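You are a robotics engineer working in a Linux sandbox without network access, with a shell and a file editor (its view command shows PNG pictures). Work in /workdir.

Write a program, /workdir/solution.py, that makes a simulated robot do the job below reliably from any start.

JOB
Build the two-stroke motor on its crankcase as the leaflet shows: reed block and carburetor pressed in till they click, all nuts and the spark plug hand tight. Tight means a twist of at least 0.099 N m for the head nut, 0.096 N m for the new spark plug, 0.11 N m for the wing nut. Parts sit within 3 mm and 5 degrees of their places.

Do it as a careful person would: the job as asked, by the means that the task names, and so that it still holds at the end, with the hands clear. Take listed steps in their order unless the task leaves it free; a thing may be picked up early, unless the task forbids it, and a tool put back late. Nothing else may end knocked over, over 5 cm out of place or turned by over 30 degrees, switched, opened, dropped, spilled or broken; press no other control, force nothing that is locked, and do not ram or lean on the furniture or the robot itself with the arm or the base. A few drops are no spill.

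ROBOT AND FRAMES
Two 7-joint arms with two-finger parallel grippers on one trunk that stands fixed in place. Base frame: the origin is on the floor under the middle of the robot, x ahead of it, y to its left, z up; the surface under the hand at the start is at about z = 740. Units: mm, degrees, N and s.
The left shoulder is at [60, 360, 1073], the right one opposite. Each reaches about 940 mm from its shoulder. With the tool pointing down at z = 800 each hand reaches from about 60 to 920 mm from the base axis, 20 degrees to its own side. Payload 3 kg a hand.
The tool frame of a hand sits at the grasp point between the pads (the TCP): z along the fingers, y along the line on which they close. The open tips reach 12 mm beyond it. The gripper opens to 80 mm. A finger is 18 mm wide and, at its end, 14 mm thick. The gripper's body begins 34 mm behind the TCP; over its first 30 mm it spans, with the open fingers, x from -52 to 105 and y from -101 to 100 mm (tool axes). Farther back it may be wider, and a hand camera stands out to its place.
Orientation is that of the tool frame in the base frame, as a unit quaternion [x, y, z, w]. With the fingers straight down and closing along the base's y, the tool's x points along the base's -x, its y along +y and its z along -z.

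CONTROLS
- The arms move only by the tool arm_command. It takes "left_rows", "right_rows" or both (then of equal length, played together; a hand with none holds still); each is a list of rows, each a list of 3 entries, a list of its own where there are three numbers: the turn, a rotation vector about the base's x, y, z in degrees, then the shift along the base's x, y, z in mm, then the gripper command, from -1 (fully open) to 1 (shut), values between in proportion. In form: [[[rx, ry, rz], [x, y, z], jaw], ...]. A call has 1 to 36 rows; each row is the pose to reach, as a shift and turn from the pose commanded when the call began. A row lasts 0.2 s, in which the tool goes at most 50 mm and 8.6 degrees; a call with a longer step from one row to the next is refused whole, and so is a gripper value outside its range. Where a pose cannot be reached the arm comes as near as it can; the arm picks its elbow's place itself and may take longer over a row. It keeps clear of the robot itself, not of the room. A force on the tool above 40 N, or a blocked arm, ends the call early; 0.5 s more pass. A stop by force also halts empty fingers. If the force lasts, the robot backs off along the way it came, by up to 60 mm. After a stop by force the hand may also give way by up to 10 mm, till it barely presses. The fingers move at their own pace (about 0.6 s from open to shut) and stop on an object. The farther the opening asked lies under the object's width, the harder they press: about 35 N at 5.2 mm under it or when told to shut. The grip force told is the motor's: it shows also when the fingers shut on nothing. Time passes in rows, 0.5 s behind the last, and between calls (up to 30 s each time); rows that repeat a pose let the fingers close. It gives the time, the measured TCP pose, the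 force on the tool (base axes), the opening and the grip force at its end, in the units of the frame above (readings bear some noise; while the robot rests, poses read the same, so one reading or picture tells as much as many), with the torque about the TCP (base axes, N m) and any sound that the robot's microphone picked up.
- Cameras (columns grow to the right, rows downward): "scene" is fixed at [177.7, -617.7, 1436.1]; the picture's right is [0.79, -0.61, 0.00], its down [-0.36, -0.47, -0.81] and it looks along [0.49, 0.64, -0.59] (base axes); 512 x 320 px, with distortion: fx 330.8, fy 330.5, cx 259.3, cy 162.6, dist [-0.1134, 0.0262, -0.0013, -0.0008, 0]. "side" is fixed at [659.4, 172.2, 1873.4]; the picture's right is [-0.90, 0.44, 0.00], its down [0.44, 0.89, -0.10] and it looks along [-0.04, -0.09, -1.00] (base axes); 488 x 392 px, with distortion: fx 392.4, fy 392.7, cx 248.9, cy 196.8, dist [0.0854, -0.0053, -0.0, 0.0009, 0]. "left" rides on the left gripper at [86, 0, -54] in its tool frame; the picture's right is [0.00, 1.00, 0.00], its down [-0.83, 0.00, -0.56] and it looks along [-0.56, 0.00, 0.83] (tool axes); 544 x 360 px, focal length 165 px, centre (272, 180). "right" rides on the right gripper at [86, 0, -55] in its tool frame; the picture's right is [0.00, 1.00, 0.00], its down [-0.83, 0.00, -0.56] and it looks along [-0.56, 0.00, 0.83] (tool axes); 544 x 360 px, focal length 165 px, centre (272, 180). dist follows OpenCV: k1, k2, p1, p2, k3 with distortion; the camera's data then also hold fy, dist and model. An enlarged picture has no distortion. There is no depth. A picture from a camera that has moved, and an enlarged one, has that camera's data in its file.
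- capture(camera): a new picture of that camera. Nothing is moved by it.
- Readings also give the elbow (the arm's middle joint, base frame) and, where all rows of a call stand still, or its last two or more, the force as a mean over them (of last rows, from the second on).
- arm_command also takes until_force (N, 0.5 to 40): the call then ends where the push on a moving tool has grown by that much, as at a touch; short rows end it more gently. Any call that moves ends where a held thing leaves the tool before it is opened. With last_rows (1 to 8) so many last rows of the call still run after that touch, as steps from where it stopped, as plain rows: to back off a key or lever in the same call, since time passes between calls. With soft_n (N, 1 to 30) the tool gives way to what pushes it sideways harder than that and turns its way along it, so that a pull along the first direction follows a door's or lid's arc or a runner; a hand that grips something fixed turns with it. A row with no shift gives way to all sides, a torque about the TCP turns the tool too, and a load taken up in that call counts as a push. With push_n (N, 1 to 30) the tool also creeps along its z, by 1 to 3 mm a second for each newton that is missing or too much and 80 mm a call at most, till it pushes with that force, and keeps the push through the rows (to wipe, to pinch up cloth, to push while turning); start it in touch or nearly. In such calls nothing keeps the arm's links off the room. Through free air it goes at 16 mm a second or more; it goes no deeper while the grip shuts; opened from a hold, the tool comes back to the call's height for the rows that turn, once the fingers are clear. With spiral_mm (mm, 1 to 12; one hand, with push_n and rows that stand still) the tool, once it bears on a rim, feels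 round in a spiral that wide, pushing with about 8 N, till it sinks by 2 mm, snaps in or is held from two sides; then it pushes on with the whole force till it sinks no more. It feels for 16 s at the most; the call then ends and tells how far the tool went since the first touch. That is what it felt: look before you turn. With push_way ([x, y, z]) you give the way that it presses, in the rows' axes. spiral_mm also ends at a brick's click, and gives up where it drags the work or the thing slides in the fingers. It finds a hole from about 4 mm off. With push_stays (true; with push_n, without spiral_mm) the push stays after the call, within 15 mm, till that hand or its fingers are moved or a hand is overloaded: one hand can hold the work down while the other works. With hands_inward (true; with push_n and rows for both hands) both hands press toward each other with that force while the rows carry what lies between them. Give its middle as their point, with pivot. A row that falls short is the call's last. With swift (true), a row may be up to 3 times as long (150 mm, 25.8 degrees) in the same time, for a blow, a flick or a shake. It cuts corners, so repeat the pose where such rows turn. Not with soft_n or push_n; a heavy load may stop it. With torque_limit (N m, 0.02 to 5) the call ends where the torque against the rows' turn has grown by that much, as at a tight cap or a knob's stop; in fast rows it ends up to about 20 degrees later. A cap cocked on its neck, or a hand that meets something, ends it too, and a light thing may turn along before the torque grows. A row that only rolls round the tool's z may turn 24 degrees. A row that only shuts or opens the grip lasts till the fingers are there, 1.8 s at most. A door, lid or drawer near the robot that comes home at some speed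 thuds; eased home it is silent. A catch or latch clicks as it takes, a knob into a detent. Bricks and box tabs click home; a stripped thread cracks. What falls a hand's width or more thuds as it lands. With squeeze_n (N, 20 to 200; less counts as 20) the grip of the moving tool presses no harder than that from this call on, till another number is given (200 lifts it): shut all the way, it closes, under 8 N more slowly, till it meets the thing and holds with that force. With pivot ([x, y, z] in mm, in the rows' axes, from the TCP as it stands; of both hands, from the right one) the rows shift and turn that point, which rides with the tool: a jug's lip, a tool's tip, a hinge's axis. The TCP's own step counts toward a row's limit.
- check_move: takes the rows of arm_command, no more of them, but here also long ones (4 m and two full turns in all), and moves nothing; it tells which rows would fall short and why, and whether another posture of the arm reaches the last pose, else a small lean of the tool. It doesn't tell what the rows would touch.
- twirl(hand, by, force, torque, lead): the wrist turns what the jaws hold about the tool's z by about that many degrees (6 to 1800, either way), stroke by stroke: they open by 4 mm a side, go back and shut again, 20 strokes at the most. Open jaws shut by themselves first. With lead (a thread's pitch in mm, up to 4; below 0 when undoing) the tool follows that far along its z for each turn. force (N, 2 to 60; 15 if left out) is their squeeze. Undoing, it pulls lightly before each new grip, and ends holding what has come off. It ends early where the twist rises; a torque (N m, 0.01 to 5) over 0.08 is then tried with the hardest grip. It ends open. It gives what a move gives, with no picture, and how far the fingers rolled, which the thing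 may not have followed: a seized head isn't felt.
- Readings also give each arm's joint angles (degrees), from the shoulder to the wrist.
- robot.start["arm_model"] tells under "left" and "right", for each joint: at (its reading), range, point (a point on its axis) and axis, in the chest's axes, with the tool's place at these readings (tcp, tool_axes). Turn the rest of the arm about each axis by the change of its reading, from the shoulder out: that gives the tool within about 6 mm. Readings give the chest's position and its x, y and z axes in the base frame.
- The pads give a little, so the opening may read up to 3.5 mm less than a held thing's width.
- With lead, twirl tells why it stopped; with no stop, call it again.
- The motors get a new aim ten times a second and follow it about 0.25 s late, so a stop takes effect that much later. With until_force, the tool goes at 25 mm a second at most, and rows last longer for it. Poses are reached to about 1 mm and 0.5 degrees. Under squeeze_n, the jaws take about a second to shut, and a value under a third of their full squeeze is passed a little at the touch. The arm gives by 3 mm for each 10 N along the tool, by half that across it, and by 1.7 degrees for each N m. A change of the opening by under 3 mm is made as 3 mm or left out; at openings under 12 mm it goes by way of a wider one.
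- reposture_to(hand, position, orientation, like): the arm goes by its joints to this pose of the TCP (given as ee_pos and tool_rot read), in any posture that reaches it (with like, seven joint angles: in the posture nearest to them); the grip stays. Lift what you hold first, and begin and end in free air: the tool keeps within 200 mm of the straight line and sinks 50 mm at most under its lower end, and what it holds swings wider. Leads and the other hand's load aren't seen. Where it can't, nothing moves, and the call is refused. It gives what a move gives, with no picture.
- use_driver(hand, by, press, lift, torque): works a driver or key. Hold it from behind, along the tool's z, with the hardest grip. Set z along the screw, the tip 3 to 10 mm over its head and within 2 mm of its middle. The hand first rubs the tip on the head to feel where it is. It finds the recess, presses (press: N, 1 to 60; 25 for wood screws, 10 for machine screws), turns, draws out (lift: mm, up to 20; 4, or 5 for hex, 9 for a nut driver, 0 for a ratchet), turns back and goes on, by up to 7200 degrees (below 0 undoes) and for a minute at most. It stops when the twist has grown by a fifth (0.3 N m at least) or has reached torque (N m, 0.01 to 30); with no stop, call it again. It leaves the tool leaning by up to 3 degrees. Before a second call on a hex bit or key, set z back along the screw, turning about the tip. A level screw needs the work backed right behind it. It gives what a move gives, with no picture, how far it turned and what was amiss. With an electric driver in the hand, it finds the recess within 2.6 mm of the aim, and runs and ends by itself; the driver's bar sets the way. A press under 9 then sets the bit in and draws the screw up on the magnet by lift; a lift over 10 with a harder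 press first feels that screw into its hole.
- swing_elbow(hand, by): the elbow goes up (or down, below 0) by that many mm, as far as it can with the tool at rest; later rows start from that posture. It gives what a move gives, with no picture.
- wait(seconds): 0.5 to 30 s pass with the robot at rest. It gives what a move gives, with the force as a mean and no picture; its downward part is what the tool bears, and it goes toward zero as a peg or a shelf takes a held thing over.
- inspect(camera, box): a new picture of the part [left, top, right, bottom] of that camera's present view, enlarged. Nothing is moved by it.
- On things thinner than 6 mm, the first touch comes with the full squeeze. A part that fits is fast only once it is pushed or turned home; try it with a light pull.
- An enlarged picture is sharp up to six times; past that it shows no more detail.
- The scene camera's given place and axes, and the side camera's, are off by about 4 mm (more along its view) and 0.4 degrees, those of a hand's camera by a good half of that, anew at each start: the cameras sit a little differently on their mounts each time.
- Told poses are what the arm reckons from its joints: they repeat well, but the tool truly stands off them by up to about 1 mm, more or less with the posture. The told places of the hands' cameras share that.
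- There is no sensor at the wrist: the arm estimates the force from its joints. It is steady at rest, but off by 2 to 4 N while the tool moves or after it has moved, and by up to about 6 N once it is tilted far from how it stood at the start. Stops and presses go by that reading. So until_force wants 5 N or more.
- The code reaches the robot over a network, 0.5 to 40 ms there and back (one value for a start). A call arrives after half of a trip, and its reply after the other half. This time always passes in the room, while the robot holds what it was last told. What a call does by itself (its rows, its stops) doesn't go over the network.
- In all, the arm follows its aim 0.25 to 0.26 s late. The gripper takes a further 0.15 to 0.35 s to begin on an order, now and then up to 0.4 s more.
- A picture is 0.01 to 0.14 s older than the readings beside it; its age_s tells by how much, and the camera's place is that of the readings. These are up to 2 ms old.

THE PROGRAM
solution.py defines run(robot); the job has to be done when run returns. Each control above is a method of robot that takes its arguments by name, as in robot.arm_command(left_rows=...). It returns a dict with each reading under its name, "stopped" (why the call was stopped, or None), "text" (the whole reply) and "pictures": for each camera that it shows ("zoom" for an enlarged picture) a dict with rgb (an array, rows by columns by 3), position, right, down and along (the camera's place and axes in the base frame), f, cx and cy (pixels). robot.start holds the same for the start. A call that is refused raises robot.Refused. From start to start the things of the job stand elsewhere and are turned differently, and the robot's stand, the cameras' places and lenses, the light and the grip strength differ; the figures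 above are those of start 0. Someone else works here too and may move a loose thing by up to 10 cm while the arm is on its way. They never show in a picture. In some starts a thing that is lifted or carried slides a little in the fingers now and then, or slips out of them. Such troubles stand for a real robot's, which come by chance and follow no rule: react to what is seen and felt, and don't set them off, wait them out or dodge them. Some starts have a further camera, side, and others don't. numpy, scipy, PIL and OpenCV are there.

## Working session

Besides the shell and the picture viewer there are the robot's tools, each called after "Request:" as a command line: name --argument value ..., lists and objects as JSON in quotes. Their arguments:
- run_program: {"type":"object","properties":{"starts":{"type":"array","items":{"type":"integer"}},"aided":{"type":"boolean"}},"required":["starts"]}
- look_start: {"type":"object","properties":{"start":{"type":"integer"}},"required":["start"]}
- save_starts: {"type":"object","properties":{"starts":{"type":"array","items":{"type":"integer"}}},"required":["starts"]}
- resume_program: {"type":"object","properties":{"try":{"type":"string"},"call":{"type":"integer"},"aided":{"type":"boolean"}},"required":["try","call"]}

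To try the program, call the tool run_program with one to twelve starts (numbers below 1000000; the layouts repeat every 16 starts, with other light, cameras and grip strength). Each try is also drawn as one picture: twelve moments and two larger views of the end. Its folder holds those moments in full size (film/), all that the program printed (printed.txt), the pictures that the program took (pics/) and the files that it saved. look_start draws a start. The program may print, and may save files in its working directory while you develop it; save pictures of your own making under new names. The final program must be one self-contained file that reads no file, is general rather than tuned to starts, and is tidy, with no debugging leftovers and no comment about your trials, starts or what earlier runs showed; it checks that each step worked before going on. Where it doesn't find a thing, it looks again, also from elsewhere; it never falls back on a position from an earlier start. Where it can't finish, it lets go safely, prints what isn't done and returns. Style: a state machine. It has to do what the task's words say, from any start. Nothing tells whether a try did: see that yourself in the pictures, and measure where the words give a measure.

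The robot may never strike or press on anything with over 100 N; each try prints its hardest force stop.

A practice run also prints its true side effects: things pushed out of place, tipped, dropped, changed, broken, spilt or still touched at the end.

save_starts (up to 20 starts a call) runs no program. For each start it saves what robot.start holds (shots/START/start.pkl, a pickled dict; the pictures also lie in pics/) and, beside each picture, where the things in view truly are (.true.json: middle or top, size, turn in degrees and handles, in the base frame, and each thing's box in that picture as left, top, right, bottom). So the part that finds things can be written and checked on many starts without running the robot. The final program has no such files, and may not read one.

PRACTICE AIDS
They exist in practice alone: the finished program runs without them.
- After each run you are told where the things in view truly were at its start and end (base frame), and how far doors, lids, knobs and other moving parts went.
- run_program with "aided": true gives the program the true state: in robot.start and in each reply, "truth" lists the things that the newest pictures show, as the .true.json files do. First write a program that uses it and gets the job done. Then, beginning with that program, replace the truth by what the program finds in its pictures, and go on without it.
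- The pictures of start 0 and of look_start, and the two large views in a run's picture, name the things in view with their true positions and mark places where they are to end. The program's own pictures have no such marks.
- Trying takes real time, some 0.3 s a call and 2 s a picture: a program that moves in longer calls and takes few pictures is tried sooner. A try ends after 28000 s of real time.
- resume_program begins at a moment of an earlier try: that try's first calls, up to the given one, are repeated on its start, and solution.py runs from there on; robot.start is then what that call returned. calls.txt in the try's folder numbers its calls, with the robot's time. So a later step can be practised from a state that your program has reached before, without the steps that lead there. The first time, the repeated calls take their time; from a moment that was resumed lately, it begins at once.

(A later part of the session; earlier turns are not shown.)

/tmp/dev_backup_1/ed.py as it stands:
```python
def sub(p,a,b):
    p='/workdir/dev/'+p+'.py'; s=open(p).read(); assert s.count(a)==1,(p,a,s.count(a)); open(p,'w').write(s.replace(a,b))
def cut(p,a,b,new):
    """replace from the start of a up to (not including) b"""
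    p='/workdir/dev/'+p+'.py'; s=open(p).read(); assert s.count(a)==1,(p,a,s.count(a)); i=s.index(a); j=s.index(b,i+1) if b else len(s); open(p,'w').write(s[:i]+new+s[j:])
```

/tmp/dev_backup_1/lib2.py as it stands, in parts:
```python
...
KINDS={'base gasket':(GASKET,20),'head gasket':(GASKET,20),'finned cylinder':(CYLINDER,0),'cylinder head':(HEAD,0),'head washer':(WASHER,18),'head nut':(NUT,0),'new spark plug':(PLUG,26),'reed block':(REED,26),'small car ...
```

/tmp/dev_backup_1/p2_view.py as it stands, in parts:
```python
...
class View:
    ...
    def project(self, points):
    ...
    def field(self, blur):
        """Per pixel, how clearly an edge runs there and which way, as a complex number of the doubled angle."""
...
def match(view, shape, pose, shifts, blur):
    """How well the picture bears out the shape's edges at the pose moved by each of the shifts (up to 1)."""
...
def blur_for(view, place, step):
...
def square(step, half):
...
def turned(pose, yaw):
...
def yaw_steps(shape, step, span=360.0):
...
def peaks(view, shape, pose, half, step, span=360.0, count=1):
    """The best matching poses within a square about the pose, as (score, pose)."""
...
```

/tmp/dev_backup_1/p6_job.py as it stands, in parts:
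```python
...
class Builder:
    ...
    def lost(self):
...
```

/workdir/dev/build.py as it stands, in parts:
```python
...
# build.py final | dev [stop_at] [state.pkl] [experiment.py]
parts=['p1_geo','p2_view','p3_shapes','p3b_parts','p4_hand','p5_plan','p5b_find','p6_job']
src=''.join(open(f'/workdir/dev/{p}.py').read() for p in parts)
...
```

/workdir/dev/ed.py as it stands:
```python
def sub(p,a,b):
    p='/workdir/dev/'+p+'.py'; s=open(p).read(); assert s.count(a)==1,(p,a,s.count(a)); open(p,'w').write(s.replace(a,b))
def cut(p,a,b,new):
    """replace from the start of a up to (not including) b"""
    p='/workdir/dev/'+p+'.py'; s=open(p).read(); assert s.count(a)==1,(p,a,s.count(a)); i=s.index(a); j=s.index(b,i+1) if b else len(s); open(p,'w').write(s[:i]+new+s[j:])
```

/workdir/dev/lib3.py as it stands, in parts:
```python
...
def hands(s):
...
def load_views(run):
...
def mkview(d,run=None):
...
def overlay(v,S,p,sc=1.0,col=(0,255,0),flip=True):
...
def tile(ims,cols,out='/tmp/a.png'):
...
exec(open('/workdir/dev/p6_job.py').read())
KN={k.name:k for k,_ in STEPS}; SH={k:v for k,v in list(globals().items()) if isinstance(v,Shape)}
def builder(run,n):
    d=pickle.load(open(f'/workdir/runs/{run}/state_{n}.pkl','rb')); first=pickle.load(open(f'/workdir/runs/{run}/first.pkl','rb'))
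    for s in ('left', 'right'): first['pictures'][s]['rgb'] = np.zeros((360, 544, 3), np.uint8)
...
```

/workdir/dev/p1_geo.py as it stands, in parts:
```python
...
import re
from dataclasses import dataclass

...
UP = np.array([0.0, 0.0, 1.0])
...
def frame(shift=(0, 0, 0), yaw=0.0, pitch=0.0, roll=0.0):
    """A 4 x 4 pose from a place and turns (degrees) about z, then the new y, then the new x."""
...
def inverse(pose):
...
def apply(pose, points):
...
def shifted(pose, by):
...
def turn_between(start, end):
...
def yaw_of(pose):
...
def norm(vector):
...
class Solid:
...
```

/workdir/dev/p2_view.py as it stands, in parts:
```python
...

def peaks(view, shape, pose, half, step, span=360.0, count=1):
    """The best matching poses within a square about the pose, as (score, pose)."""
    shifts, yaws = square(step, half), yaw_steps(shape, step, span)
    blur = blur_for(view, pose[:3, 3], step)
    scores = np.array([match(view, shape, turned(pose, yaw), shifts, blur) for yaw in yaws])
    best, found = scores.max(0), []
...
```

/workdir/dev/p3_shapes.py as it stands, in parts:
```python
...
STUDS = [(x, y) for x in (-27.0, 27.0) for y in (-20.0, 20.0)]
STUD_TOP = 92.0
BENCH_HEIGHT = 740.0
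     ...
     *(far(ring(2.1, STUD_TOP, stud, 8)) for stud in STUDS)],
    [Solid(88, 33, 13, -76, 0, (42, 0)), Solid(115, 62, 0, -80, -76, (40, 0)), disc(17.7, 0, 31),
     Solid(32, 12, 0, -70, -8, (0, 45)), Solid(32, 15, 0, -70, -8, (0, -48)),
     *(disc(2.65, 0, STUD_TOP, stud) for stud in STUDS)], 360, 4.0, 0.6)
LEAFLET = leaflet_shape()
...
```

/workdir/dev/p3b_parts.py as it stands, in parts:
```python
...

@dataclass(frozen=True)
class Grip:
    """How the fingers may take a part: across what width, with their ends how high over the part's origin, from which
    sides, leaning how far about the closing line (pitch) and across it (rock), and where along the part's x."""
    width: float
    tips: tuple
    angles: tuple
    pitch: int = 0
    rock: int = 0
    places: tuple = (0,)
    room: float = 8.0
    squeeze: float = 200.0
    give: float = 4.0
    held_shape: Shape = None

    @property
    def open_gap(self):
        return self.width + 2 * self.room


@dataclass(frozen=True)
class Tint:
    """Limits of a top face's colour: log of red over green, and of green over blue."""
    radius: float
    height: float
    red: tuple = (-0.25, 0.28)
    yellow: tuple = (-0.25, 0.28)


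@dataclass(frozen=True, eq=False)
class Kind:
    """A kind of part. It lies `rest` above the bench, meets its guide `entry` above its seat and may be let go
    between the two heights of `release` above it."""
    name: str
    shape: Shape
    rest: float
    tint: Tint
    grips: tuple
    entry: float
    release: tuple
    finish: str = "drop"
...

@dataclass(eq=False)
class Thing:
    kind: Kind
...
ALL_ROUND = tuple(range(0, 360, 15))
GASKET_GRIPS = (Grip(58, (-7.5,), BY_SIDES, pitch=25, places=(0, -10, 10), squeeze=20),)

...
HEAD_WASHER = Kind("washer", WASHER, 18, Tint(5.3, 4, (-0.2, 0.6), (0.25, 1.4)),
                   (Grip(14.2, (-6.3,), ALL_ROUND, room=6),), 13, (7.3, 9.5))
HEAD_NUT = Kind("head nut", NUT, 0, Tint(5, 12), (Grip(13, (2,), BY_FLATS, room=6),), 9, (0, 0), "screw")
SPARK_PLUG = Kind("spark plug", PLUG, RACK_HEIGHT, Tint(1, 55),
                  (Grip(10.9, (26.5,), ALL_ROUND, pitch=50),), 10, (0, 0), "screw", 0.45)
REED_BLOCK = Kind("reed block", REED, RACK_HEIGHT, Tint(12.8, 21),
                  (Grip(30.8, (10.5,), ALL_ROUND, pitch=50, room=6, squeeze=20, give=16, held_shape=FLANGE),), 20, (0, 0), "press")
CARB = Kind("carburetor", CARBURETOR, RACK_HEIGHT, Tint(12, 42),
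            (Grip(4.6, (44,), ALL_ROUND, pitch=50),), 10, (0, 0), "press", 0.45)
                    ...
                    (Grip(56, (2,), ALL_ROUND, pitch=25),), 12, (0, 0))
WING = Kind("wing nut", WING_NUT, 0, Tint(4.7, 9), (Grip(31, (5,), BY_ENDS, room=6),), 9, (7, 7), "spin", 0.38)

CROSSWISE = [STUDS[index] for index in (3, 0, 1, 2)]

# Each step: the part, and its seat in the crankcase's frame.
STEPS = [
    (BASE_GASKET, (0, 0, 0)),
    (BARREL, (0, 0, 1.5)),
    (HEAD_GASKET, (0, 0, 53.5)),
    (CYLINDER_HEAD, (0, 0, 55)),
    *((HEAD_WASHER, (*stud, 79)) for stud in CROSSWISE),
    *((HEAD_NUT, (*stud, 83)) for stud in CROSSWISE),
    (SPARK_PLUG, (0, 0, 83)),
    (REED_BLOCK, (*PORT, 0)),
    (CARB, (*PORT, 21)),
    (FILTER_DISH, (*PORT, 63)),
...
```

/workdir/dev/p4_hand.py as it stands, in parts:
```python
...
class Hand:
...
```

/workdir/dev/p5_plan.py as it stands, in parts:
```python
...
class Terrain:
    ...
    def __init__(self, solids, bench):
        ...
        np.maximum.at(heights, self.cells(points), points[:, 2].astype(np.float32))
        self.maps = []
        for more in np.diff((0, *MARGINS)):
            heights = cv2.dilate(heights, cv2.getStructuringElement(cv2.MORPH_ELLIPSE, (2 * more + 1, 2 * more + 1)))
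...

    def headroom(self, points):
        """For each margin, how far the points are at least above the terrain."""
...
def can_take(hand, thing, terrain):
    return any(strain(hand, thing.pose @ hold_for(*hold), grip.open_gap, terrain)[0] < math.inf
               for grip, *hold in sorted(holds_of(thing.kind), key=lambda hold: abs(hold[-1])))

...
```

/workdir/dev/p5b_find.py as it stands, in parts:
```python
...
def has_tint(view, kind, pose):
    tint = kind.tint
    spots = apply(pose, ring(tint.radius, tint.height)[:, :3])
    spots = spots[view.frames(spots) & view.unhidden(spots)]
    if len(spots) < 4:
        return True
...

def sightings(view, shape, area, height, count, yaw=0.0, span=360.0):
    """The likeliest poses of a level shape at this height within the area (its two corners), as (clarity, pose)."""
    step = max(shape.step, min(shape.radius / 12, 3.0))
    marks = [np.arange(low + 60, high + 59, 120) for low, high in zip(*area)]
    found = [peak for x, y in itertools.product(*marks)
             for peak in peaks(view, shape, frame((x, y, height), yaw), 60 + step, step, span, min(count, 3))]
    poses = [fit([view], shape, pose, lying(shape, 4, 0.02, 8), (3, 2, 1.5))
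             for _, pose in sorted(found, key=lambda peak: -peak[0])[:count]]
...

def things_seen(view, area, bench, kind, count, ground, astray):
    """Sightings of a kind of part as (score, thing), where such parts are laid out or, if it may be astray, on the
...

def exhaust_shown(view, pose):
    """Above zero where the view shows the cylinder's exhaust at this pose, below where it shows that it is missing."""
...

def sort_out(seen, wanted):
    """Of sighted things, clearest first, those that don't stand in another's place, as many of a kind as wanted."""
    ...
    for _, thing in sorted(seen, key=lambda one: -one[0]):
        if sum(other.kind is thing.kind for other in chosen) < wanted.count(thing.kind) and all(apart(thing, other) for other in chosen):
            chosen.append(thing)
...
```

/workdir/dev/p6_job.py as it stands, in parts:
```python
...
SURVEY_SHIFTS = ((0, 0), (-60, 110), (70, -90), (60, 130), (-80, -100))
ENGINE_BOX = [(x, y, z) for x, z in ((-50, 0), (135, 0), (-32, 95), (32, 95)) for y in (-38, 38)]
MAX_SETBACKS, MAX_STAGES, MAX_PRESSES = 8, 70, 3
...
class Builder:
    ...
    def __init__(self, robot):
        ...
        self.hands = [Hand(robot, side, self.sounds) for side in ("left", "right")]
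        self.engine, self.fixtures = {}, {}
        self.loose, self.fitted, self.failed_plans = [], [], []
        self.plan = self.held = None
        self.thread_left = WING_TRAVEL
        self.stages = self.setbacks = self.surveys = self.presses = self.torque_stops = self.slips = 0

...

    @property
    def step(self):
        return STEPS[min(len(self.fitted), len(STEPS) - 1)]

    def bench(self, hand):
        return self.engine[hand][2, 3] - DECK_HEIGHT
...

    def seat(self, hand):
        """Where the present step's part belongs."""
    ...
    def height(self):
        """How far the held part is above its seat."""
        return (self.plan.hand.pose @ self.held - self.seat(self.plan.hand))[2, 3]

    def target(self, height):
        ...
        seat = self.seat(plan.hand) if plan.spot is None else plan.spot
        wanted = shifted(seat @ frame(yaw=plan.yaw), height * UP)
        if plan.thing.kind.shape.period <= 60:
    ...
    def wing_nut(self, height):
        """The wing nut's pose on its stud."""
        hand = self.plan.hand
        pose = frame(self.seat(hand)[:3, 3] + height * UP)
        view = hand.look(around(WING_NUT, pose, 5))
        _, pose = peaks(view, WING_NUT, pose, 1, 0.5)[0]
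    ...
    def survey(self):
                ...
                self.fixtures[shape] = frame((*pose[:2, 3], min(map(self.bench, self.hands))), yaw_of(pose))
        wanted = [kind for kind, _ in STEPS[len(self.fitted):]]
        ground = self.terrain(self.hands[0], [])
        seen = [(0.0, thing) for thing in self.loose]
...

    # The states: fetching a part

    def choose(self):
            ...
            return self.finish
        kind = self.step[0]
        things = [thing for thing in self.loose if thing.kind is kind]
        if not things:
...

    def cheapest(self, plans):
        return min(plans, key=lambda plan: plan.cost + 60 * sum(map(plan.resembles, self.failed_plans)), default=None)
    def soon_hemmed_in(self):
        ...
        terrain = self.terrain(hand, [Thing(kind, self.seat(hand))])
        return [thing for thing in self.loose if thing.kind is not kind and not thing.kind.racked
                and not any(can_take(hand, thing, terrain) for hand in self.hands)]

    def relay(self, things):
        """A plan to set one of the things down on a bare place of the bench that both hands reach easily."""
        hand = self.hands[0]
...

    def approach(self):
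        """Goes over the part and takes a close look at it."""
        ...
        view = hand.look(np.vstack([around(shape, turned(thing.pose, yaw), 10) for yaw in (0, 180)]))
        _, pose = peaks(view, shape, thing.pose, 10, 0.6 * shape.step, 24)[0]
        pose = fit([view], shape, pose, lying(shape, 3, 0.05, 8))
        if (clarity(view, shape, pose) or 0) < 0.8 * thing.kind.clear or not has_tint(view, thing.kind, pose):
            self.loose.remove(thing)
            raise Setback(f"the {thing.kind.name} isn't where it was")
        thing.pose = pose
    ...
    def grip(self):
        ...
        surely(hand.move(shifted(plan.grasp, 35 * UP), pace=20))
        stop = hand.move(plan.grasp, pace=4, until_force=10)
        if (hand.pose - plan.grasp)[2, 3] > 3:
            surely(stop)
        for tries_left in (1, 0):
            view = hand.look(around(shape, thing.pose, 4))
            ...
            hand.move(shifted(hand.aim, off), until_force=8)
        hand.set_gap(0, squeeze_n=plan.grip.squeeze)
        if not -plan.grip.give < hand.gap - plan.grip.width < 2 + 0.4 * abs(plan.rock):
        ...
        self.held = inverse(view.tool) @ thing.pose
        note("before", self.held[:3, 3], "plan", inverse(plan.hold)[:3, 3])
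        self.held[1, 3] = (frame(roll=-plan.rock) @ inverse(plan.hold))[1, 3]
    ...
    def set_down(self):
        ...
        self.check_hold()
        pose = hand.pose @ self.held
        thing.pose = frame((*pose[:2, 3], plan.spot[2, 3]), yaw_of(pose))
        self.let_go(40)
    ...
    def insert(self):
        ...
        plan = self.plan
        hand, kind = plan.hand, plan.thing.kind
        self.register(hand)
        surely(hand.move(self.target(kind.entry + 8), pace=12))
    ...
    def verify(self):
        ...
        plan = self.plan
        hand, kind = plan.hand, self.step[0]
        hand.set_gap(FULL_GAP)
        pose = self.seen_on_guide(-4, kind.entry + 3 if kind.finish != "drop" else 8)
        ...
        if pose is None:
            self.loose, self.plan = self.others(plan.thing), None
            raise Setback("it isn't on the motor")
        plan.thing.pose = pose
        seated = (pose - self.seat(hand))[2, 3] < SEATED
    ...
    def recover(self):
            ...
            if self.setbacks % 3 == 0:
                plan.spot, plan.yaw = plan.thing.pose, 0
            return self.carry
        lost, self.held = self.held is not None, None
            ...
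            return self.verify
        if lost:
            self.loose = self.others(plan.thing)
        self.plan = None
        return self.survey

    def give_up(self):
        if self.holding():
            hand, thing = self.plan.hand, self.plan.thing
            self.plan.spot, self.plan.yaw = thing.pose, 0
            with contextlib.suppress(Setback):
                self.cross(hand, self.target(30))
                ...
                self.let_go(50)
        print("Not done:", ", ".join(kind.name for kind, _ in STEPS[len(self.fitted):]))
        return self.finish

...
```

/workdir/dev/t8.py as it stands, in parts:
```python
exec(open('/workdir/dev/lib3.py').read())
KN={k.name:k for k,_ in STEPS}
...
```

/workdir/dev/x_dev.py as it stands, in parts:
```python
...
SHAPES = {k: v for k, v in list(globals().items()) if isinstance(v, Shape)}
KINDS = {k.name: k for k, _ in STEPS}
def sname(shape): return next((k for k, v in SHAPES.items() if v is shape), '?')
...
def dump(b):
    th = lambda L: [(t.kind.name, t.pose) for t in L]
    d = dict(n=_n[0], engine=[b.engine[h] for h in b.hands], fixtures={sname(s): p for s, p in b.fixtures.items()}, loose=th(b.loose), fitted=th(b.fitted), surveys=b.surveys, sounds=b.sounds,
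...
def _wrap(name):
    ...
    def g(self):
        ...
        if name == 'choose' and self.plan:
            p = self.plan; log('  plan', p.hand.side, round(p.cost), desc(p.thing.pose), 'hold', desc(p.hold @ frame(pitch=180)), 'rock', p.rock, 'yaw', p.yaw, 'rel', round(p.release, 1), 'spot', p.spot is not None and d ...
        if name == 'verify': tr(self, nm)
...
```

View /tmp/a.png

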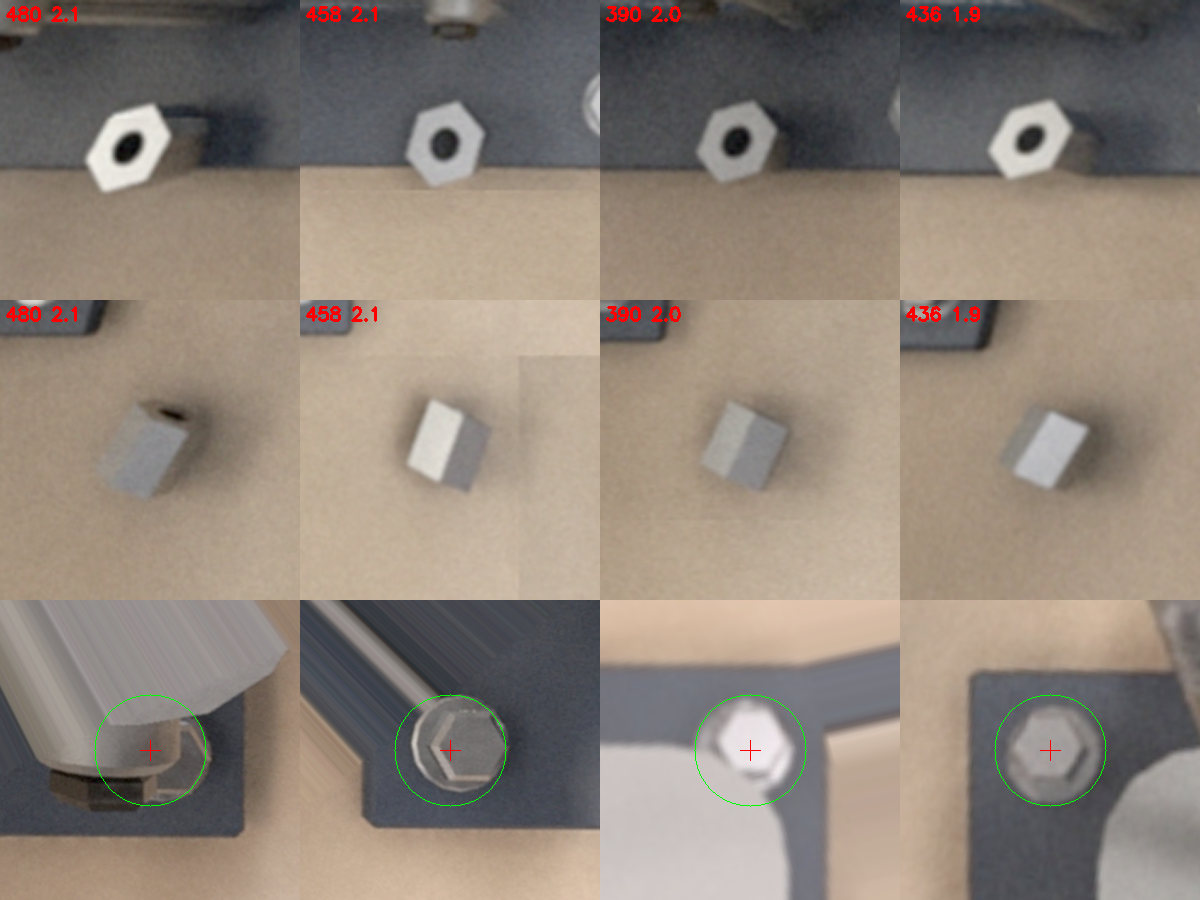

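```bash
cd /workdir; cp -r dev /tmp/dev_bak1; cat > /tmp/e.py <<'E'
exec(open('/workdir/dev/ed.py').read())
sub('p1_geo','from dataclasses import dataclass','from dataclasses import dataclass, field, replace')
# ---- shapes
sub('p3_shapes','STUD_TOP = 92.0','BOLTS = [(x, y) for x in (-63.0, 143.0) for y in (-50.0, 50.0)]\nSTUD_TOP = 92.0')
sub('p3_shapes','Solid(115, 62, 0, -80, -76, (40, 0))','Solid(115, 62, 0, -80, -74, (40, 0))')
sub('p3_shapes','*(disc(2.65, 0, STUD_TOP, stud) for stud in STUDS)], 360','*(disc(2.65, 0, STUD_TOP, stud) for stud in STUDS), *(disc(6.5, -74, -68, bolt) for bolt in BOLTS)], 360')
# ---- parts
sub('p3b_parts','''    sides, leaning how far about the closing line (pitch) and across it (rock), and where along the part's x."""''',
'''    sides, leaning how far about the closing line (pitch) and across it (rock), and where along the part's x.
    A makeshift grip only serves to bring the part to a better place."""''')
sub('p3b_parts','''    held_shape: Shape = None
''','''    held_shape: Shape = None
    makeshift: bool = False
''')
cut('p3b_parts','''    """A kind of part.''','@dataclass(eq=False)\nclass Thing','''    """A kind of part. It is laid out `rest` above the bench, meets its guide `entry` above its seat and may be let go
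    between the two heights of `release` above it. A part that has fallen over is a kind of its own, with its origin
    on the ground; `righting` is where that origin goes when the part is stood up."""
    name: str
    shape: Shape
    rest: float
    tint: Tint
    grips: tuple
    entry: float
    release: tuple
    finish: str = "drop"
    clear: float = 0.5
    stands: bool = True
    upright: "Kind" = None
    righting: np.ndarray = field(default_factory=frame)

    @property
    def part(self):
        return self.upright or self

    @property
    def foot(self):
        return 0.0 if self.upright else min(0.0, self.shape.hull[:, 2].min())

    def fallen(self, attitude, grip, *edges, lean=0.0):
        """This part lying in that attitude, where it shows some more edges. It may be stood up with some lean."""
        shape = Shape([moved_edges(np.vstack([self.shape.edges, *edges]), attitude)], self.shape.placed(attitude),
                      360, self.shape.step, 0.5)
        return replace(self, shape=shape, tint=None, grips=(grip,), upright=self, righting=frame(pitch=lean) @ inverse(attitude))


''')
sub('p3b_parts','GASKET_GRIPS = (Grip(58, (-7.5,), BY_SIDES','ON_GROUND = 0.7\nGASKET_GRIPS = (Grip(58, (-7.5, ON_GROUND), BY_SIDES')
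sub('p3b_parts','''                   (Grip(14.2, (-6.3,), ALL_ROUND, room=6),), 13, (7.3, 9.5))
HEAD_NUT = Kind("head nut", NUT, 0, Tint(5, 12), (Grip(13, (2,), BY_FLATS, room=6),), 9, (0, 0), "screw")''',
'''                   (Grip(14.2, (-6.3, ON_GROUND), ALL_ROUND, room=6),
                    Grip(14.2, (ON_GROUND,), ALL_ROUND, pitch=45, room=4, makeshift=True)), 13, (7.3, 9.5))
HEAD_NUT = Kind("head nut", NUT, 0, Tint(5, 12),
                (Grip(13, (2,), BY_FLATS, room=6), Grip(13, (2,), BY_FLATS, pitch=45, room=4, makeshift=True)), 9, (0, 0), "screw")''')
sub('p3b_parts','10, (0, 0), "screw", 0.45)','10, (0, 0), "screw", 0.45, stands=False)')
sub('p3b_parts','''held_shape=FLANGE),), 20, (0, 0), "press")''','''held_shape=FLANGE),),
                  20, (0, 0), "press", stands=False)''')
sub('p3b_parts','''Tint(4.7, 9), (Grip(31, (5,), BY_ENDS, room=6),), 9, (7, 7), "spin", 0.38)
''','''Tint(4.7, 9),
            (Grip(31, (5,), BY_ENDS, room=6), Grip(31, (2,), BY_ENDS, pitch=45, room=4, makeshift=True)), 9, (7, 7), "spin", 0.38)

FALLEN = [
    HEAD_NUT.fallen(frame((-6, 0, 6.5), pitch=90), Grip(15, (1.5,), BY_SIDES, pitch=50, places=(5, 2), room=5, makeshift=True),
                    far(hexagon(13, 0)), near(hexagon(13, 0, 3)), ring(3.2, 0, count=18), upright_corners(13, 1, 11, 5), lean=15),
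    SPARK_PLUG.fallen(frame((-20, 0, 8), pitch=90), Grip(18.5, (1.5,), BY_SIDES, pitch=50, room=6),
                      rod(5, -9, -1, count=4), near(ring(5, -10, count=12))),
    REED_BLOCK.fallen(frame((0, 0, 15), pitch=55) @ frame(yaw=90),
                      Grip(30.8, (14.8,), BY_SIDES, pitch=50, places=(20.6,), room=6, squeeze=20, give=16)),
    *(CARB.fallen(frame((-30, 0, 14.8), pitch=90) @ frame(yaw=side), Grip(4.6, (5,), BY_SIDES, pitch=55, places=(30,), room=6),
                  rod(10, -9, -1, count=3), near(ring(10, -10)), rod(13.7, 8, 22, (26, 0)), rod(2.4, 41, 49, count=3))
      for side in (-90, 90)),
]
''')
sub('p3b_parts',', rod(2.4, 41, 49, count=3))',')')
# ---- view
cut('p2_view','def peaks(','    blur = blur_for(view, pose[:3, 3], step)\n    scores = np.array([match(view, shape, turned','''def peaks(view, shape, pose, half, step, span=360.0, count=1, ground=None):
    """The best matching poses within a square about the pose, level or raised by the ground, as (score, pose)."""
    shifts, yaws = square(step, half), yaw_steps(shape, step, span)
    if ground:
        shifts[:, 2] = ground.rise(pose[:3, 3] + shifts)
''')
# ---- plan
sub('p5_plan','''        self.maps = []
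''','''        self.bench, self.maps = bench, []
''')
sub('p5_plan','''    def headroom(self, points):''','''    def rise(self, points):
        """How high the terrain is above the bench at these points."""
        return self.maps[0][self.cells(points)] - self.bench

    def headroom(self, points):''')
sub('p5_plan','''key=lambda hold: abs(hold[-1])))''','''key=lambda hold: abs(hold[-1])) if not grip.makeshift)''')
cut('p5_plan','@dataclass\nclass Plan',None,'''@dataclass
class Plan:
    """One hand's way to take a thing to its seat, or to a spot on the way, where it is turned by `yaw`,
    is of the kind `becomes` and is let go `release` above."""
    cost: float
    hand: Hand
    thing: Thing
    grip: Grip
    hold: np.ndarray
    rock: float
    grounded: bool
    yaw: float
    becomes: Kind
    release: float
    spot: np.ndarray = None

    @property
    def grasp(self):
        return self.thing.pose @ self.hold @ frame(roll=self.rock)

    @property
    def righting(self):
        return righting(self.thing.kind, self.becomes)

    def resembles(self, other):
        return (self.hand is other.hand and norm((self.grasp - other.grasp)[:3, 3]) < 15
                and norm(turn_between(self.grasp, other.grasp)) < 30)

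    def put_back(self):
        self.spot, self.yaw, self.becomes = self.thing.pose, 0, self.thing.kind


def righting(kind, becomes):
    return frame() if becomes is kind else kind.righting


def plans_for(hand, thing, terrain, becomes, goal, yaws, release, makeshift):
    """All ways in which the hand can take the thing to the goal, at one of the yaws, and let it go between the
    heights of `release`."""
    low, high = release
    upright = righting(thing.kind, becomes)

    @functools.lru_cache(maxsize=None)
    def setting_down(gap, tip, place, angle, pitch, yaw):
        pose = goal @ frame(yaw=yaw) @ upright @ hold_for(tip, place, angle, pitch)
        return strain(hand, shifted(pose, low * UP), gap, terrain, high - low)

    for grip, tip, place, angle, pitch in holds_of(thing.kind):
        if grip.makeshift and not makeshift:
            continue
        hold = hold_for(tip, place, angle, pitch)
        awkward = max(0.8 * pitch, -2 * pitch) + 0.8 * abs(place - grip.places[0]) + 1.5 * (tip - grip.tips[0]) + 40 * grip.makeshift
        cost, rock = min((strain(hand, thing.pose @ hold @ frame(roll=rock), grip.open_gap, terrain)[0] + 4 * abs(rock), rock)
                         for rock in np.unique(np.linspace(-grip.rock, grip.rock, 7)))
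        for yaw in yaws if cost < math.inf else ():
            turns = (angle, pitch, yaw) if place or thing.kind.upright else ((angle + yaw) % 360, pitch, 0)
            more, raised = setting_down(grip.open_gap, tip, place, *turns)
            if more < math.inf:
                yield Plan(awkward + cost + more, hand, thing, grip, hold, rock, tip == ON_GROUND, yaw, becomes, low + raised)
''')
# ---- find
sub('p5b_find','''    tint = kind.tint
''','''    tint = kind.tint
    if tint is None:
        return True
''')
sub('p5b_find','count, yaw=0.0, span=360.0):\n    """The likeliest poses of a level shape at this height within the area (its two corners), as (clarity, pose)."""',
 'count, yaw=0.0, span=360.0, ground=None):\n    """The likeliest poses of a level shape at this height, or so high over the ground, within the area (its two\n    corners), as (clarity, pose)."""')
cut('p5b_find','    marks = [np.arange(low + 60','    poses = [fit(','''    half = min(60, (area[1][0] - area[0][0]) / 2)
    marks = [np.arange(low + half, high + half - 1, 2 * half) for low, high in zip(*area)]
    found = [peak for x, y in itertools.product(*marks)
             for peak in peaks(view, shape, frame((x, y, height), yaw), half + step, step, span, min(count, 3), ground)]
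''')
cut('p5b_find','def things_seen','def exhaust_shown','''def things_seen(view, area, bench, kind, count, ground):
    """Sightings of a kind of part, at the height at which it is laid out, as (score, thing).
    One that would float over the ground or sink into it scores less."""
    gaps = ((clear, pose, ground.headroom(pose[None, :3, 3])[0])
            for clear, pose in sightings(view, kind.shape, area, bench + kind.rest, count + 5))
    return [(clear - 0.2 * (abs(gap) > 5), Thing(kind, pose)) for clear, pose, gap in gaps
            if clear > kind.clear and gap > -30 and has_tint(view, kind, pose)]


def strays_seen(view, area, bench, part, ground):
    """Sightings of a part, standing or fallen over, on any even ground that is in plain view, as (score, thing)."""
    seen = things_seen(view, area, bench, part, 1, ground) if part.rest else []
    for kind in (part, *(kind for kind in FALLEN if kind.upright is part)):
        for clear, pose in sightings(view, kind.shape, area, bench - kind.foot, 8, ground=ground):
            around = ground.rise(apply(pose, ring(min(kind.shape.radius, 9) + 2, 0)[:, :3]))
            sight = np.linspace(pose[:3, 3] + 10 * UP, view.eye, 60)
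            if clear > kind.clear and ground.headroom(sight)[0] > 0 and has_tint(view, kind, pose):
                seen.append((clear - 0.03 * np.median(np.abs(bench + around - kind.foot - pose[2, 3])), Thing(kind, pose)))
    return seen


''')
sub('p5b_find','sum(other.kind is thing.kind for other in chosen) < wanted.count(thing.kind) and all(apart(thing, other) for other in chosen):',
 'room_for(thing.kind.part, chosen, wanted) and all(apart(thing, other) for other in chosen):')
sub('p5b_find','def sort_out','''def room_for(part, things, wanted):
    return sum(thing.kind.part is part for thing in things) < wanted.count(part)


def sort_out''')
# ---- job
J='p6_job'
sub(J,'''        self.engine, self.fixtures = {}, {}
''','''        self.engine, self.fixtures, self.lost = {}, {}, {}
''')
sub(J,'self.stages = self.setbacks = self.surveys =','self.stages = self.setbacks = self.surveys = self.searches =')
sub(J,'''    def bench(self, hand):''','''    @property
    def wanted(self):
        return [kind for kind, _ in STEPS[len(self.fitted):]]

    def bench(self, hand):''')
sub(J,'''    def seat(self, hand):''','''    def lose(self, thing, place):
        self.loose, self.lost[thing.kind.part] = self.others(thing), np.array([*place[:2], self.bench(self.hands[0])])

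    def missing(self):
        """The parts that have been lost and not seen since."""
        return [part for part in self.lost if room_for(part, self.loose, self.wanted)]

    def seat(self, hand):''')
sub(J,'''        """How far the held part is above its seat."""
        return (self.plan.hand.pose @ self.held - self.seat(self.plan.hand))[2, 3]''','''        """How far the held part is above its seat."""
        hand = self.plan.hand
        return (hand.pose @ self.held @ inverse(self.plan.righting) - self.seat(hand))[2, 3]''')
sub(J,'wanted = shifted(seat @ frame(yaw=plan.yaw), height * UP)','wanted = shifted(seat @ frame(yaw=plan.yaw) @ plan.righting, height * UP)')
cut(J,'        wanted = [kind for kind, _ in STEPS[len(self.fitted):]]\n        ground','    # The states: fetching','''        wanted, ground = self.wanted, self.terrain(self.hands[0], [])
        seen = [(0.0, thing) for thing in self.loose]
        for sight, kind in itertools.product(sights, dict.fromkeys(wanted)):
            seen += things_seen(*sight, kind, wanted.count(kind), ground)
        self.loose = sort_out(seen, wanted)
        self.surveys += 1
        return self.choose

    def strays(self, hand, part, pose, middle, half):
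        """Looks from this pose for a part within `half` of the middle; tells the likeliest finds first."""
        self.travel(hand, pose)
        view = hand.look(middle + square(half, half) * 1.2, 4 if half > 100 else None)
        seen = strays_seen(view, (middle[:2] - half, middle[:2] + half), self.bench(hand), part, self.terrain(hand, []))
        engine = self.engine[hand]
        known = self.loose + [Thing(thing.kind, engine @ thing.pose) for thing in self.fitted if thing.kind is part]
        known += [Thing(HEAD_NUT, engine @ frame((*bolt, 0))) for bolt in BOLTS if part.shape.radius < 10]
        return sorted(((score, thing) for score, thing in seen if all(apart(thing, other) for other in known)),
                      key=lambda find: -find[0])

    def search(self):
        """Looks round the place where a part was lost, each time from elsewhere, and then closely at what it finds."""
        part = self.missing()[0]
        place = self.lost[part]
        hand = min(self.hands, key=lambda hand: norm(place - hand.shoulder))
        hand.asked_gap = FULL_GAP
        for roll in SEARCH_ROLLS:
            over = place + (*SURVEY_SHIFTS[self.searches % len(SURVEY_SHIFTS)], 260)
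            finds = self.strays(hand, part, hand.leaning(over, 0, roll), place, 120 if self.searches < 2 else 240)
            self.searches += 1
            for find in sort_out(finds, [part] * 3):
                middle = find.pose[:3, 3]
                close = self.strays(hand, part, hand.leaning(middle + 110 * UP, 0, roll), middle, find.kind.shape.radius + 12)
                note("stray", desc(find.pose), [(round(score, 2), desc(thing.pose), thing.kind.upright is None) for score, thing in close[:3]])
                if close and close[0][0] > part.clear:
                    self.loose.append(close[0][1])
                    self.searches = 0
                    return self.choose
        raise Setback(f"the {part.name} isn't in sight")

''')
sub(J,'ENGINE_BOX =','SEARCH_ROLLS = (0, -130, 80)\nENGINE_BOX =')
cut(J,'''        kind = self.step[0]
        things = [thing for thing in self.loose if thing.kind is kind]''','    def cheapest','''        if self.missing():
            return self.search
        things = [thing for thing in self.loose if thing.kind.part is self.step[0]]
        if not things:
            raise Setback("not found")
        direct = (plan for thing in things for plan in self.to_seat(thing, self.terrain(self.hands[0], self.others(thing))))
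        self.plan = self.relay(self.soon_hemmed_in()) or self.cheapest(direct) or self.relay(things)
        if self.plan is None:
            raise Stuck("no hand can get at it")
        return self.approach

    def to_seat(self, thing, terrain):
        part = thing.kind.part
        rise = part.entry if part.finish == "screw" else 0.0
        yaws = range(0, 360, part.shape.period if part.shape.period > 60 else 15)
        for hand in self.hands:
            yield from plans_for(hand, thing, terrain, part, shifted(self.seat(hand), rise * UP), yaws, part.release, False)

    def to_spot(self, thing, terrain, becomes, spot, yaws=ALL_ROUND):
        spot = shifted(spot, -becomes.foot * UP)
        release = (0, 0) if becomes is thing.kind else (0, 6)
        for hand in self.hands:
            for plan in plans_for(hand, thing, terrain, becomes, spot, yaws, release, True):
                yield replace(plan, spot=spot)

''')
sub(J,'''if thing.kind is not kind and not thing.kind.racked
''','''if thing.kind.part is not kind and thing.kind.rest != RACK_HEIGHT
''')
cut(J,'''        """A plan to set one of the things down''','    def approach','''        """A plan to set one of the things down on a bare place of the bench that both hands reach easily: upright if
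        it can be, or else lying so that it can be taken on from there."""
        hand = self.hands[0]
        engine, bench = self.engine[hand], self.bench(hand)
        places = [np.array([engine[0, 3] - back, y, bench]) for back in range(110, 201, 15) for y in range(-400, 401, 20)]
        places.sort(key=lambda place: max(norm((place - hand.shoulder)[:2]) for hand in self.hands))
        for thing in things:
            terrain, kind, part = self.terrain(hand, self.others(thing)), thing.kind, thing.kind.part
            patch = square(8, kind.shape.radius + 35) + UP
            for place in [place for place in places if terrain.headroom(place + patch)[-1] > 0][:24:4]:
                spot = frame(place, yaw_of(engine))
                plan = self.cheapest(self.to_spot(thing, terrain, part, spot)) if part.stands else None
                if plan is None and kind.upright:
                    laid = {yaw: Thing(kind, turned(spot, yaw)) for yaw in range(0, 360, 30)}
                    onward = {yaw: self.cheapest(self.to_seat(there, terrain))
                              or part.stands and self.cheapest(self.to_spot(there, terrain, part, spot)) for yaw, there in laid.items()}
                    plans = self.to_spot(thing, terrain, kind, spot, [yaw for yaw in laid if onward[yaw]])
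                    plan = self.cheapest(replace(plan, cost=plan.cost + onward[plan.yaw].cost) for plan in plans)
                if plan:
                    return plan
        return None

''')
sub(J,'10, 0.6 * shape.step, 24)[0]','10, 0.6 * shape.step, 60 if shape.period == 60 else 24)[0]')
sub(J,'''            self.loose.remove(thing)
            raise Setback(f"the''','''            self.lose(thing, thing.pose[:3, 3])
            raise Setback(f"the''')
cut(J,'        stop = hand.move(plan.grasp, pace=4, until_force=10)','        for tries_left','''        stop = hand.move(shifted(plan.grasp, 2.5 * plan.grounded * UP), pace=4, until_force=10)
        if (hand.pose - plan.grasp)[2, 3] > 3 + 2.5 * plan.grounded:
            surely(stop)
''')
cut(J,'        hand.set_gap(0, squeeze_n=plan.grip.squeeze)','        note("before"','''        looked_from, pressing = hand.pose, {}
        if plan.grounded and hand.move(shifted(hand.aim, -6 * UP), pace=1, until_force=6):
            pressing = {"push_n": 4, "push_way": (-UP).tolist()}
            hand.command([np.zeros(6)] * 3, **pressing)
        hand.set_gap(0, squeeze_n=plan.grip.squeeze, **pressing)
        if not -plan.grip.give < hand.gap - plan.grip.width < 2 + 0.4 * abs(plan.rock):
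            raise Setback("the grip missed it")
        self.held = inverse(shifted(view.tool, plan.grounded * (hand.pose - looked_from)[2, 3] * UP)) @ thing.pose
''')
sub(J,'''        pose = hand.pose @ self.held
        thing.pose = frame(''','''        pose = hand.pose @ self.held @ inverse(plan.righting)
        thing.kind, thing.pose = plan.becomes, frame(''')
sub(J,'''        hand, kind = plan.hand, plan.thing.kind
        self.register(hand)''','''        hand, kind = plan.hand, self.step[0]
        self.register(hand)''')
sub(J,'''            self.loose, self.plan = self.others(plan.thing), None
            raise Setback("it isn't on the motor")
        plan.thing.pose = pose''','''            self.lose(plan.thing, self.seat(hand)[:3, 3])
            self.plan = None
            raise Setback("it isn't on the motor")
        plan.thing.kind, plan.thing.pose = kind, pose''')
sub(J,'''                plan.spot, plan.yaw = plan.thing.pose, 0
''','''                plan.put_back()
''')
sub(J,'''        if lost:
            self.loose = self.others(plan.thing)
        self.plan = None
        return self.survey
''','''        if lost:
            self.lose(plan.thing, (2 * hand.pose + plan.thing.pose)[:3, 3] / 3)
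        self.plan = None
        return self.choose if lost else self.survey
''')
sub(J,'''            hand, thing = self.plan.hand, self.plan.thing
            self.plan.spot, self.plan.yaw = thing.pose, 0
''','''            hand = self.plan.hand
            self.plan.put_back()
''')
sub(J,'for kind, _ in STEPS[len(self.fitted):]))\n        return self.finish','for kind in self.wanted))\n        return self.finish')
# dev hooks
D='x_dev'
sub(D,"KINDS = {k.name: k for k, _ in STEPS}","KINDS = {k.name: k for k, _ in STEPS} | {f'F{i}': k for i, k in enumerate(FALLEN)}\nSHAPES |= {f'F{i}': k.shape for i, k in enumerate(FALLEN)}\ndef kname(k): return next(n for n, v in KINDS.items() if v is k)")
sub(D,"[(t.kind.name, t.pose) for t in L]","[(kname(t.kind), t.pose) for t in L]")
sub(D,"p.thing.kind.name, p.grip.width)","kname(p.thing.kind), '->', kname(p.becomes), p.grip.width, 'grounded' * p.grounded, 'makeshift' * p.grip.makeshift)")
sub('lib3',"KN={k.name:k for k,_ in STEPS};","KN={k.name:k for k,_ in STEPS}|{f'F{i}':k for i,k in enumerate(FALLEN)};")
E
python /tmp/e.py && grep -n "racked" dev/p*.py; cat dev/lib2.py | head -20; python dev/build.py dev; grep SURVEYVIEW runs/047*/log.txt | cut -c1-80; ls runs/047*/state_*
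```

```text
exec(open('/workdir/dev/lib.py').read())
exec(open('/workdir/dev/p4_hand.py').read())
def unkeep(d,corr=np.eye(4)):
    v=View(d,corr); v.blockers=[]
    for half,corner,pose in d['blockers']:
        s=Solid(half[0],half[1],corner,-half[2],half[2],pose=pose); v.blockers.append(s)
    return v
import json
def truths(s):
    out=[]
    for f in glob.glob(f'/workdir/shots/{s%16}/pics/*.true.json'):
        for t in json.load(open(f))['things']:
            if not any(o['name']==t['name'] and o['centre']==t['centre'] for o in out): out.append(t)
    return out
KINDS={'base gasket':(GASKET,20),'head gasket':(GASKET,20),'finned cylinder':(CYLINDER,0),'cylinder head':(HEAD,0),'head washer':(WASHER,18),'head nut':(NUT,0),'new spark plug':(PLUG,26),'reed block':(REED,26),'small carburetor':(CARBURETOR,26),'filter dish':(DISH,0),'pleated filter':(FILTER,0),'filter cover':(COVER,0),'wing nut':(WING_NUT,0)}
1958 lines
runs/047_start0/log.txt:[328] SURVEYVIEW right [ 698.2  -246.58  739.34]
runs/047_start0/log.txt:[336] SURVEYVIEW left [698.71 407.31 740.44]
runs/047_start0/log.txt:[344] SURVEYVIEW right [695.2  -89.58 739.34]
runs/047_start0/log.txt:[352] SURVEYVIEW left [695.71 250.31 740.44]
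runs/047_start1/log.txt:[342] SURVEYVIEW right [ 698.64 -246.83  739.24]
runs/047_start1/log.txt:[350] SURVEYVIEW left [697.99 406.67 740.33]
runs/047_start1/log.txt:[358] SURVEYVIEW right [695.64 -89.83 739.24]
runs/047_start1/log.txt:[366] SURVEYVIEW left [694.99 249.67 740.33]
runs/047_start3/log.txt:[326] SURVEYVIEW right [ 698.38 -245.79  740.15]
runs/047_start3/log.txt:[334] SURVEYVIEW left [698.88 406.31 740.54]
runs/047_start3/log.txt:[342] SURVEYVIEW right [695.38 -88.79 740.15]
runs/047_start3/log.txt:[350] SURVEYVIEW left [695.88 249.31 740.54]
runs/047_start4/log.txt:[325] SURVEYVIEW right [ 697.4  -245.54  739.41]
runs/047_start4/log.txt:[333] SURVEYVIEW left [697.67 406.47 739.67]
runs/047_start4/log.txt:[341] SURVEYVIEW right [694.4  -88.54 739.41]
runs/047_start4/log.txt:[349] SURVEYVIEW left [694.67 249.47 739.67]
runs/047_start7/log.txt:[334] SURVEYVIEW right [ 698.1  -247.33  739.28]
runs/047_start7/log.txt:[342] SURVEYVIEW left [698.23 407.53 739.75]
runs/047_start7/log.txt:[350] SURVEYVIEW right [695.1  -90.33 739.28]
runs/047_start7/log.txt:[358] SURVEYVIEW left [695.23 250.53 739.75]
runs/047_start0/state_354.pkl
runs/047_start0/state_43.pkl
runs/047_start1/state_368.pkl
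runs/047_start1/state_43.pkl
runs/047_start3/state_352.pkl
runs/047_start3/state_43.pkl
runs/047_start4/state_351.pkl
runs/047_start4/state_43.pkl
runs/047_start7/state_360.pkl
runs/047_start7/state_43.pkl
```

```bash
cd /workdir; cat > dev/t20.py <<'E'
exec(open('/workdir/dev/lib3.py').read())
ims=[]
parts=[KN[n] for n in sys.argv[2].split(',')]
for s in sys.argv[1].split(','):
    run=f'047_start{s}'; L=load_views('/workdir/runs/'+run); b=builder(run,43); h=b.hands[1]; g=b.terrain(h,[])
    sv=[(int(re.match(r'\[(\d+)',l)[1]),np.array(l.split('[')[2].strip(']\n').split(),float)) for l in open(f'/workdir/runs/{run}/log.txt') if 'SURVEYVIEW' in l]
    n,mid=sv[int(sys.argv[3]) if len(sys.argv)>3 else 2]; v=mkview(L[n][3])
    for part in parts:
        t=time.time(); seen=strays_seen(v,(mid[:2]-240,mid[:2]+240),mid[2],part,g); seen.sort(key=lambda x:-x[0])
        print(s,part.name,round(time.time()-t),[(round(c,2),[k for k,q in KN.items() if q is th.kind][0][:4],*th.pose[:3,3].round().astype(int).tolist()) for c,th in seen[:6]])
        for c,th in seen[:2]:
            im=overlay(v,th.kind.shape,th.pose,2.0,flip=False); px=v.project(th.pose[:3,3])*2
            im=cv2.getRectSubPix(im,(300,300),tuple(map(float,px))); cv2.putText(im,f'{s} {part.name[:5]} {c:.2f}',(5,20),0,.6,(0,0,255),2); ims.append(im)
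tile(ims,6,sys.argv[4] if len(sys.argv)>4 else '/tmp/a.png')
E
python dev/t20.py 0,1,3 "spark plug,reed block,carburetor" & python dev/t20.py 4,7 "spark plug,reed block,carburetor" 2 /tmp/b.png; wait; python -c "
import cv2,numpy as np
cv2.imwrite('/tmp/a.png',np.vstack([cv2.imread('/tmp/a.png'),cv2.imread('/tmp/b.png')]))"
```

```text
4 spark plug 5 []
4 reed block 6 [(np.float64(0.61), 'F2', 569, -111, 739)]
4 carburetor 16 []
7 spark plug 5 [(np.float64(0.53), 'spar', 605, -95, 749), (np.float64(0.36), 'spar', 605, -95, 765)]
7 reed block 6 [(np.float64(0.68), 'reed', 653, -191, 759), (np.float64(0.57), 'F2', 808, -310, 739), (np.float64(0.57), 'F2', 806, -324, 739), (np.float64(0.47), 'reed', 652, -190, 765)]
7 carburetor 17 []
0 spark plug 5 []
0 reed block 6 [(np.float64(0.69), 'reed', 728, -241, 759), (np.float64(0.52), 'F2', 885, 33, 739), (np.float64(0.52), 'F2', 884, 17, 739), (np.float64(0.52), 'F2', 884, 28, 739), (np.float64(0.51), 'F2', 885, 58, 739), (np.float64(0.5), 'F2', 885, 43, 739)]
0 carburetor 16 [(np.float64(0.55), 'F4', 578, -284, 739), (np.float64(0.55), 'F4', 578, -284, 739)]
1 spark plug 4 [(np.float64(0.53), 'spar', 615, -121, 749), (np.float64(0.3), 'spar', 615, -119, 765)]
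1 reed block 6 [(np.float64(0.64), 'F2', 714, -324, 739), (np.float64(0.54), 'F2', 635, -303, 739)]
1 carburetor 17 []
3 spark plug 5 [(np.float64(0.47), 'spar', 616, -118, 750), (np.float64(0.32), 'spar', 615, -116, 766)]
3 reed block 6 [(np.float64(0.61), 'F2', 596, -306, 740), (np.float64(0.6), 'F2', 822, -269, 740), (np.float64(0.59), 'F2', 820, -286, 740)]
3 carburetor 17 []
```

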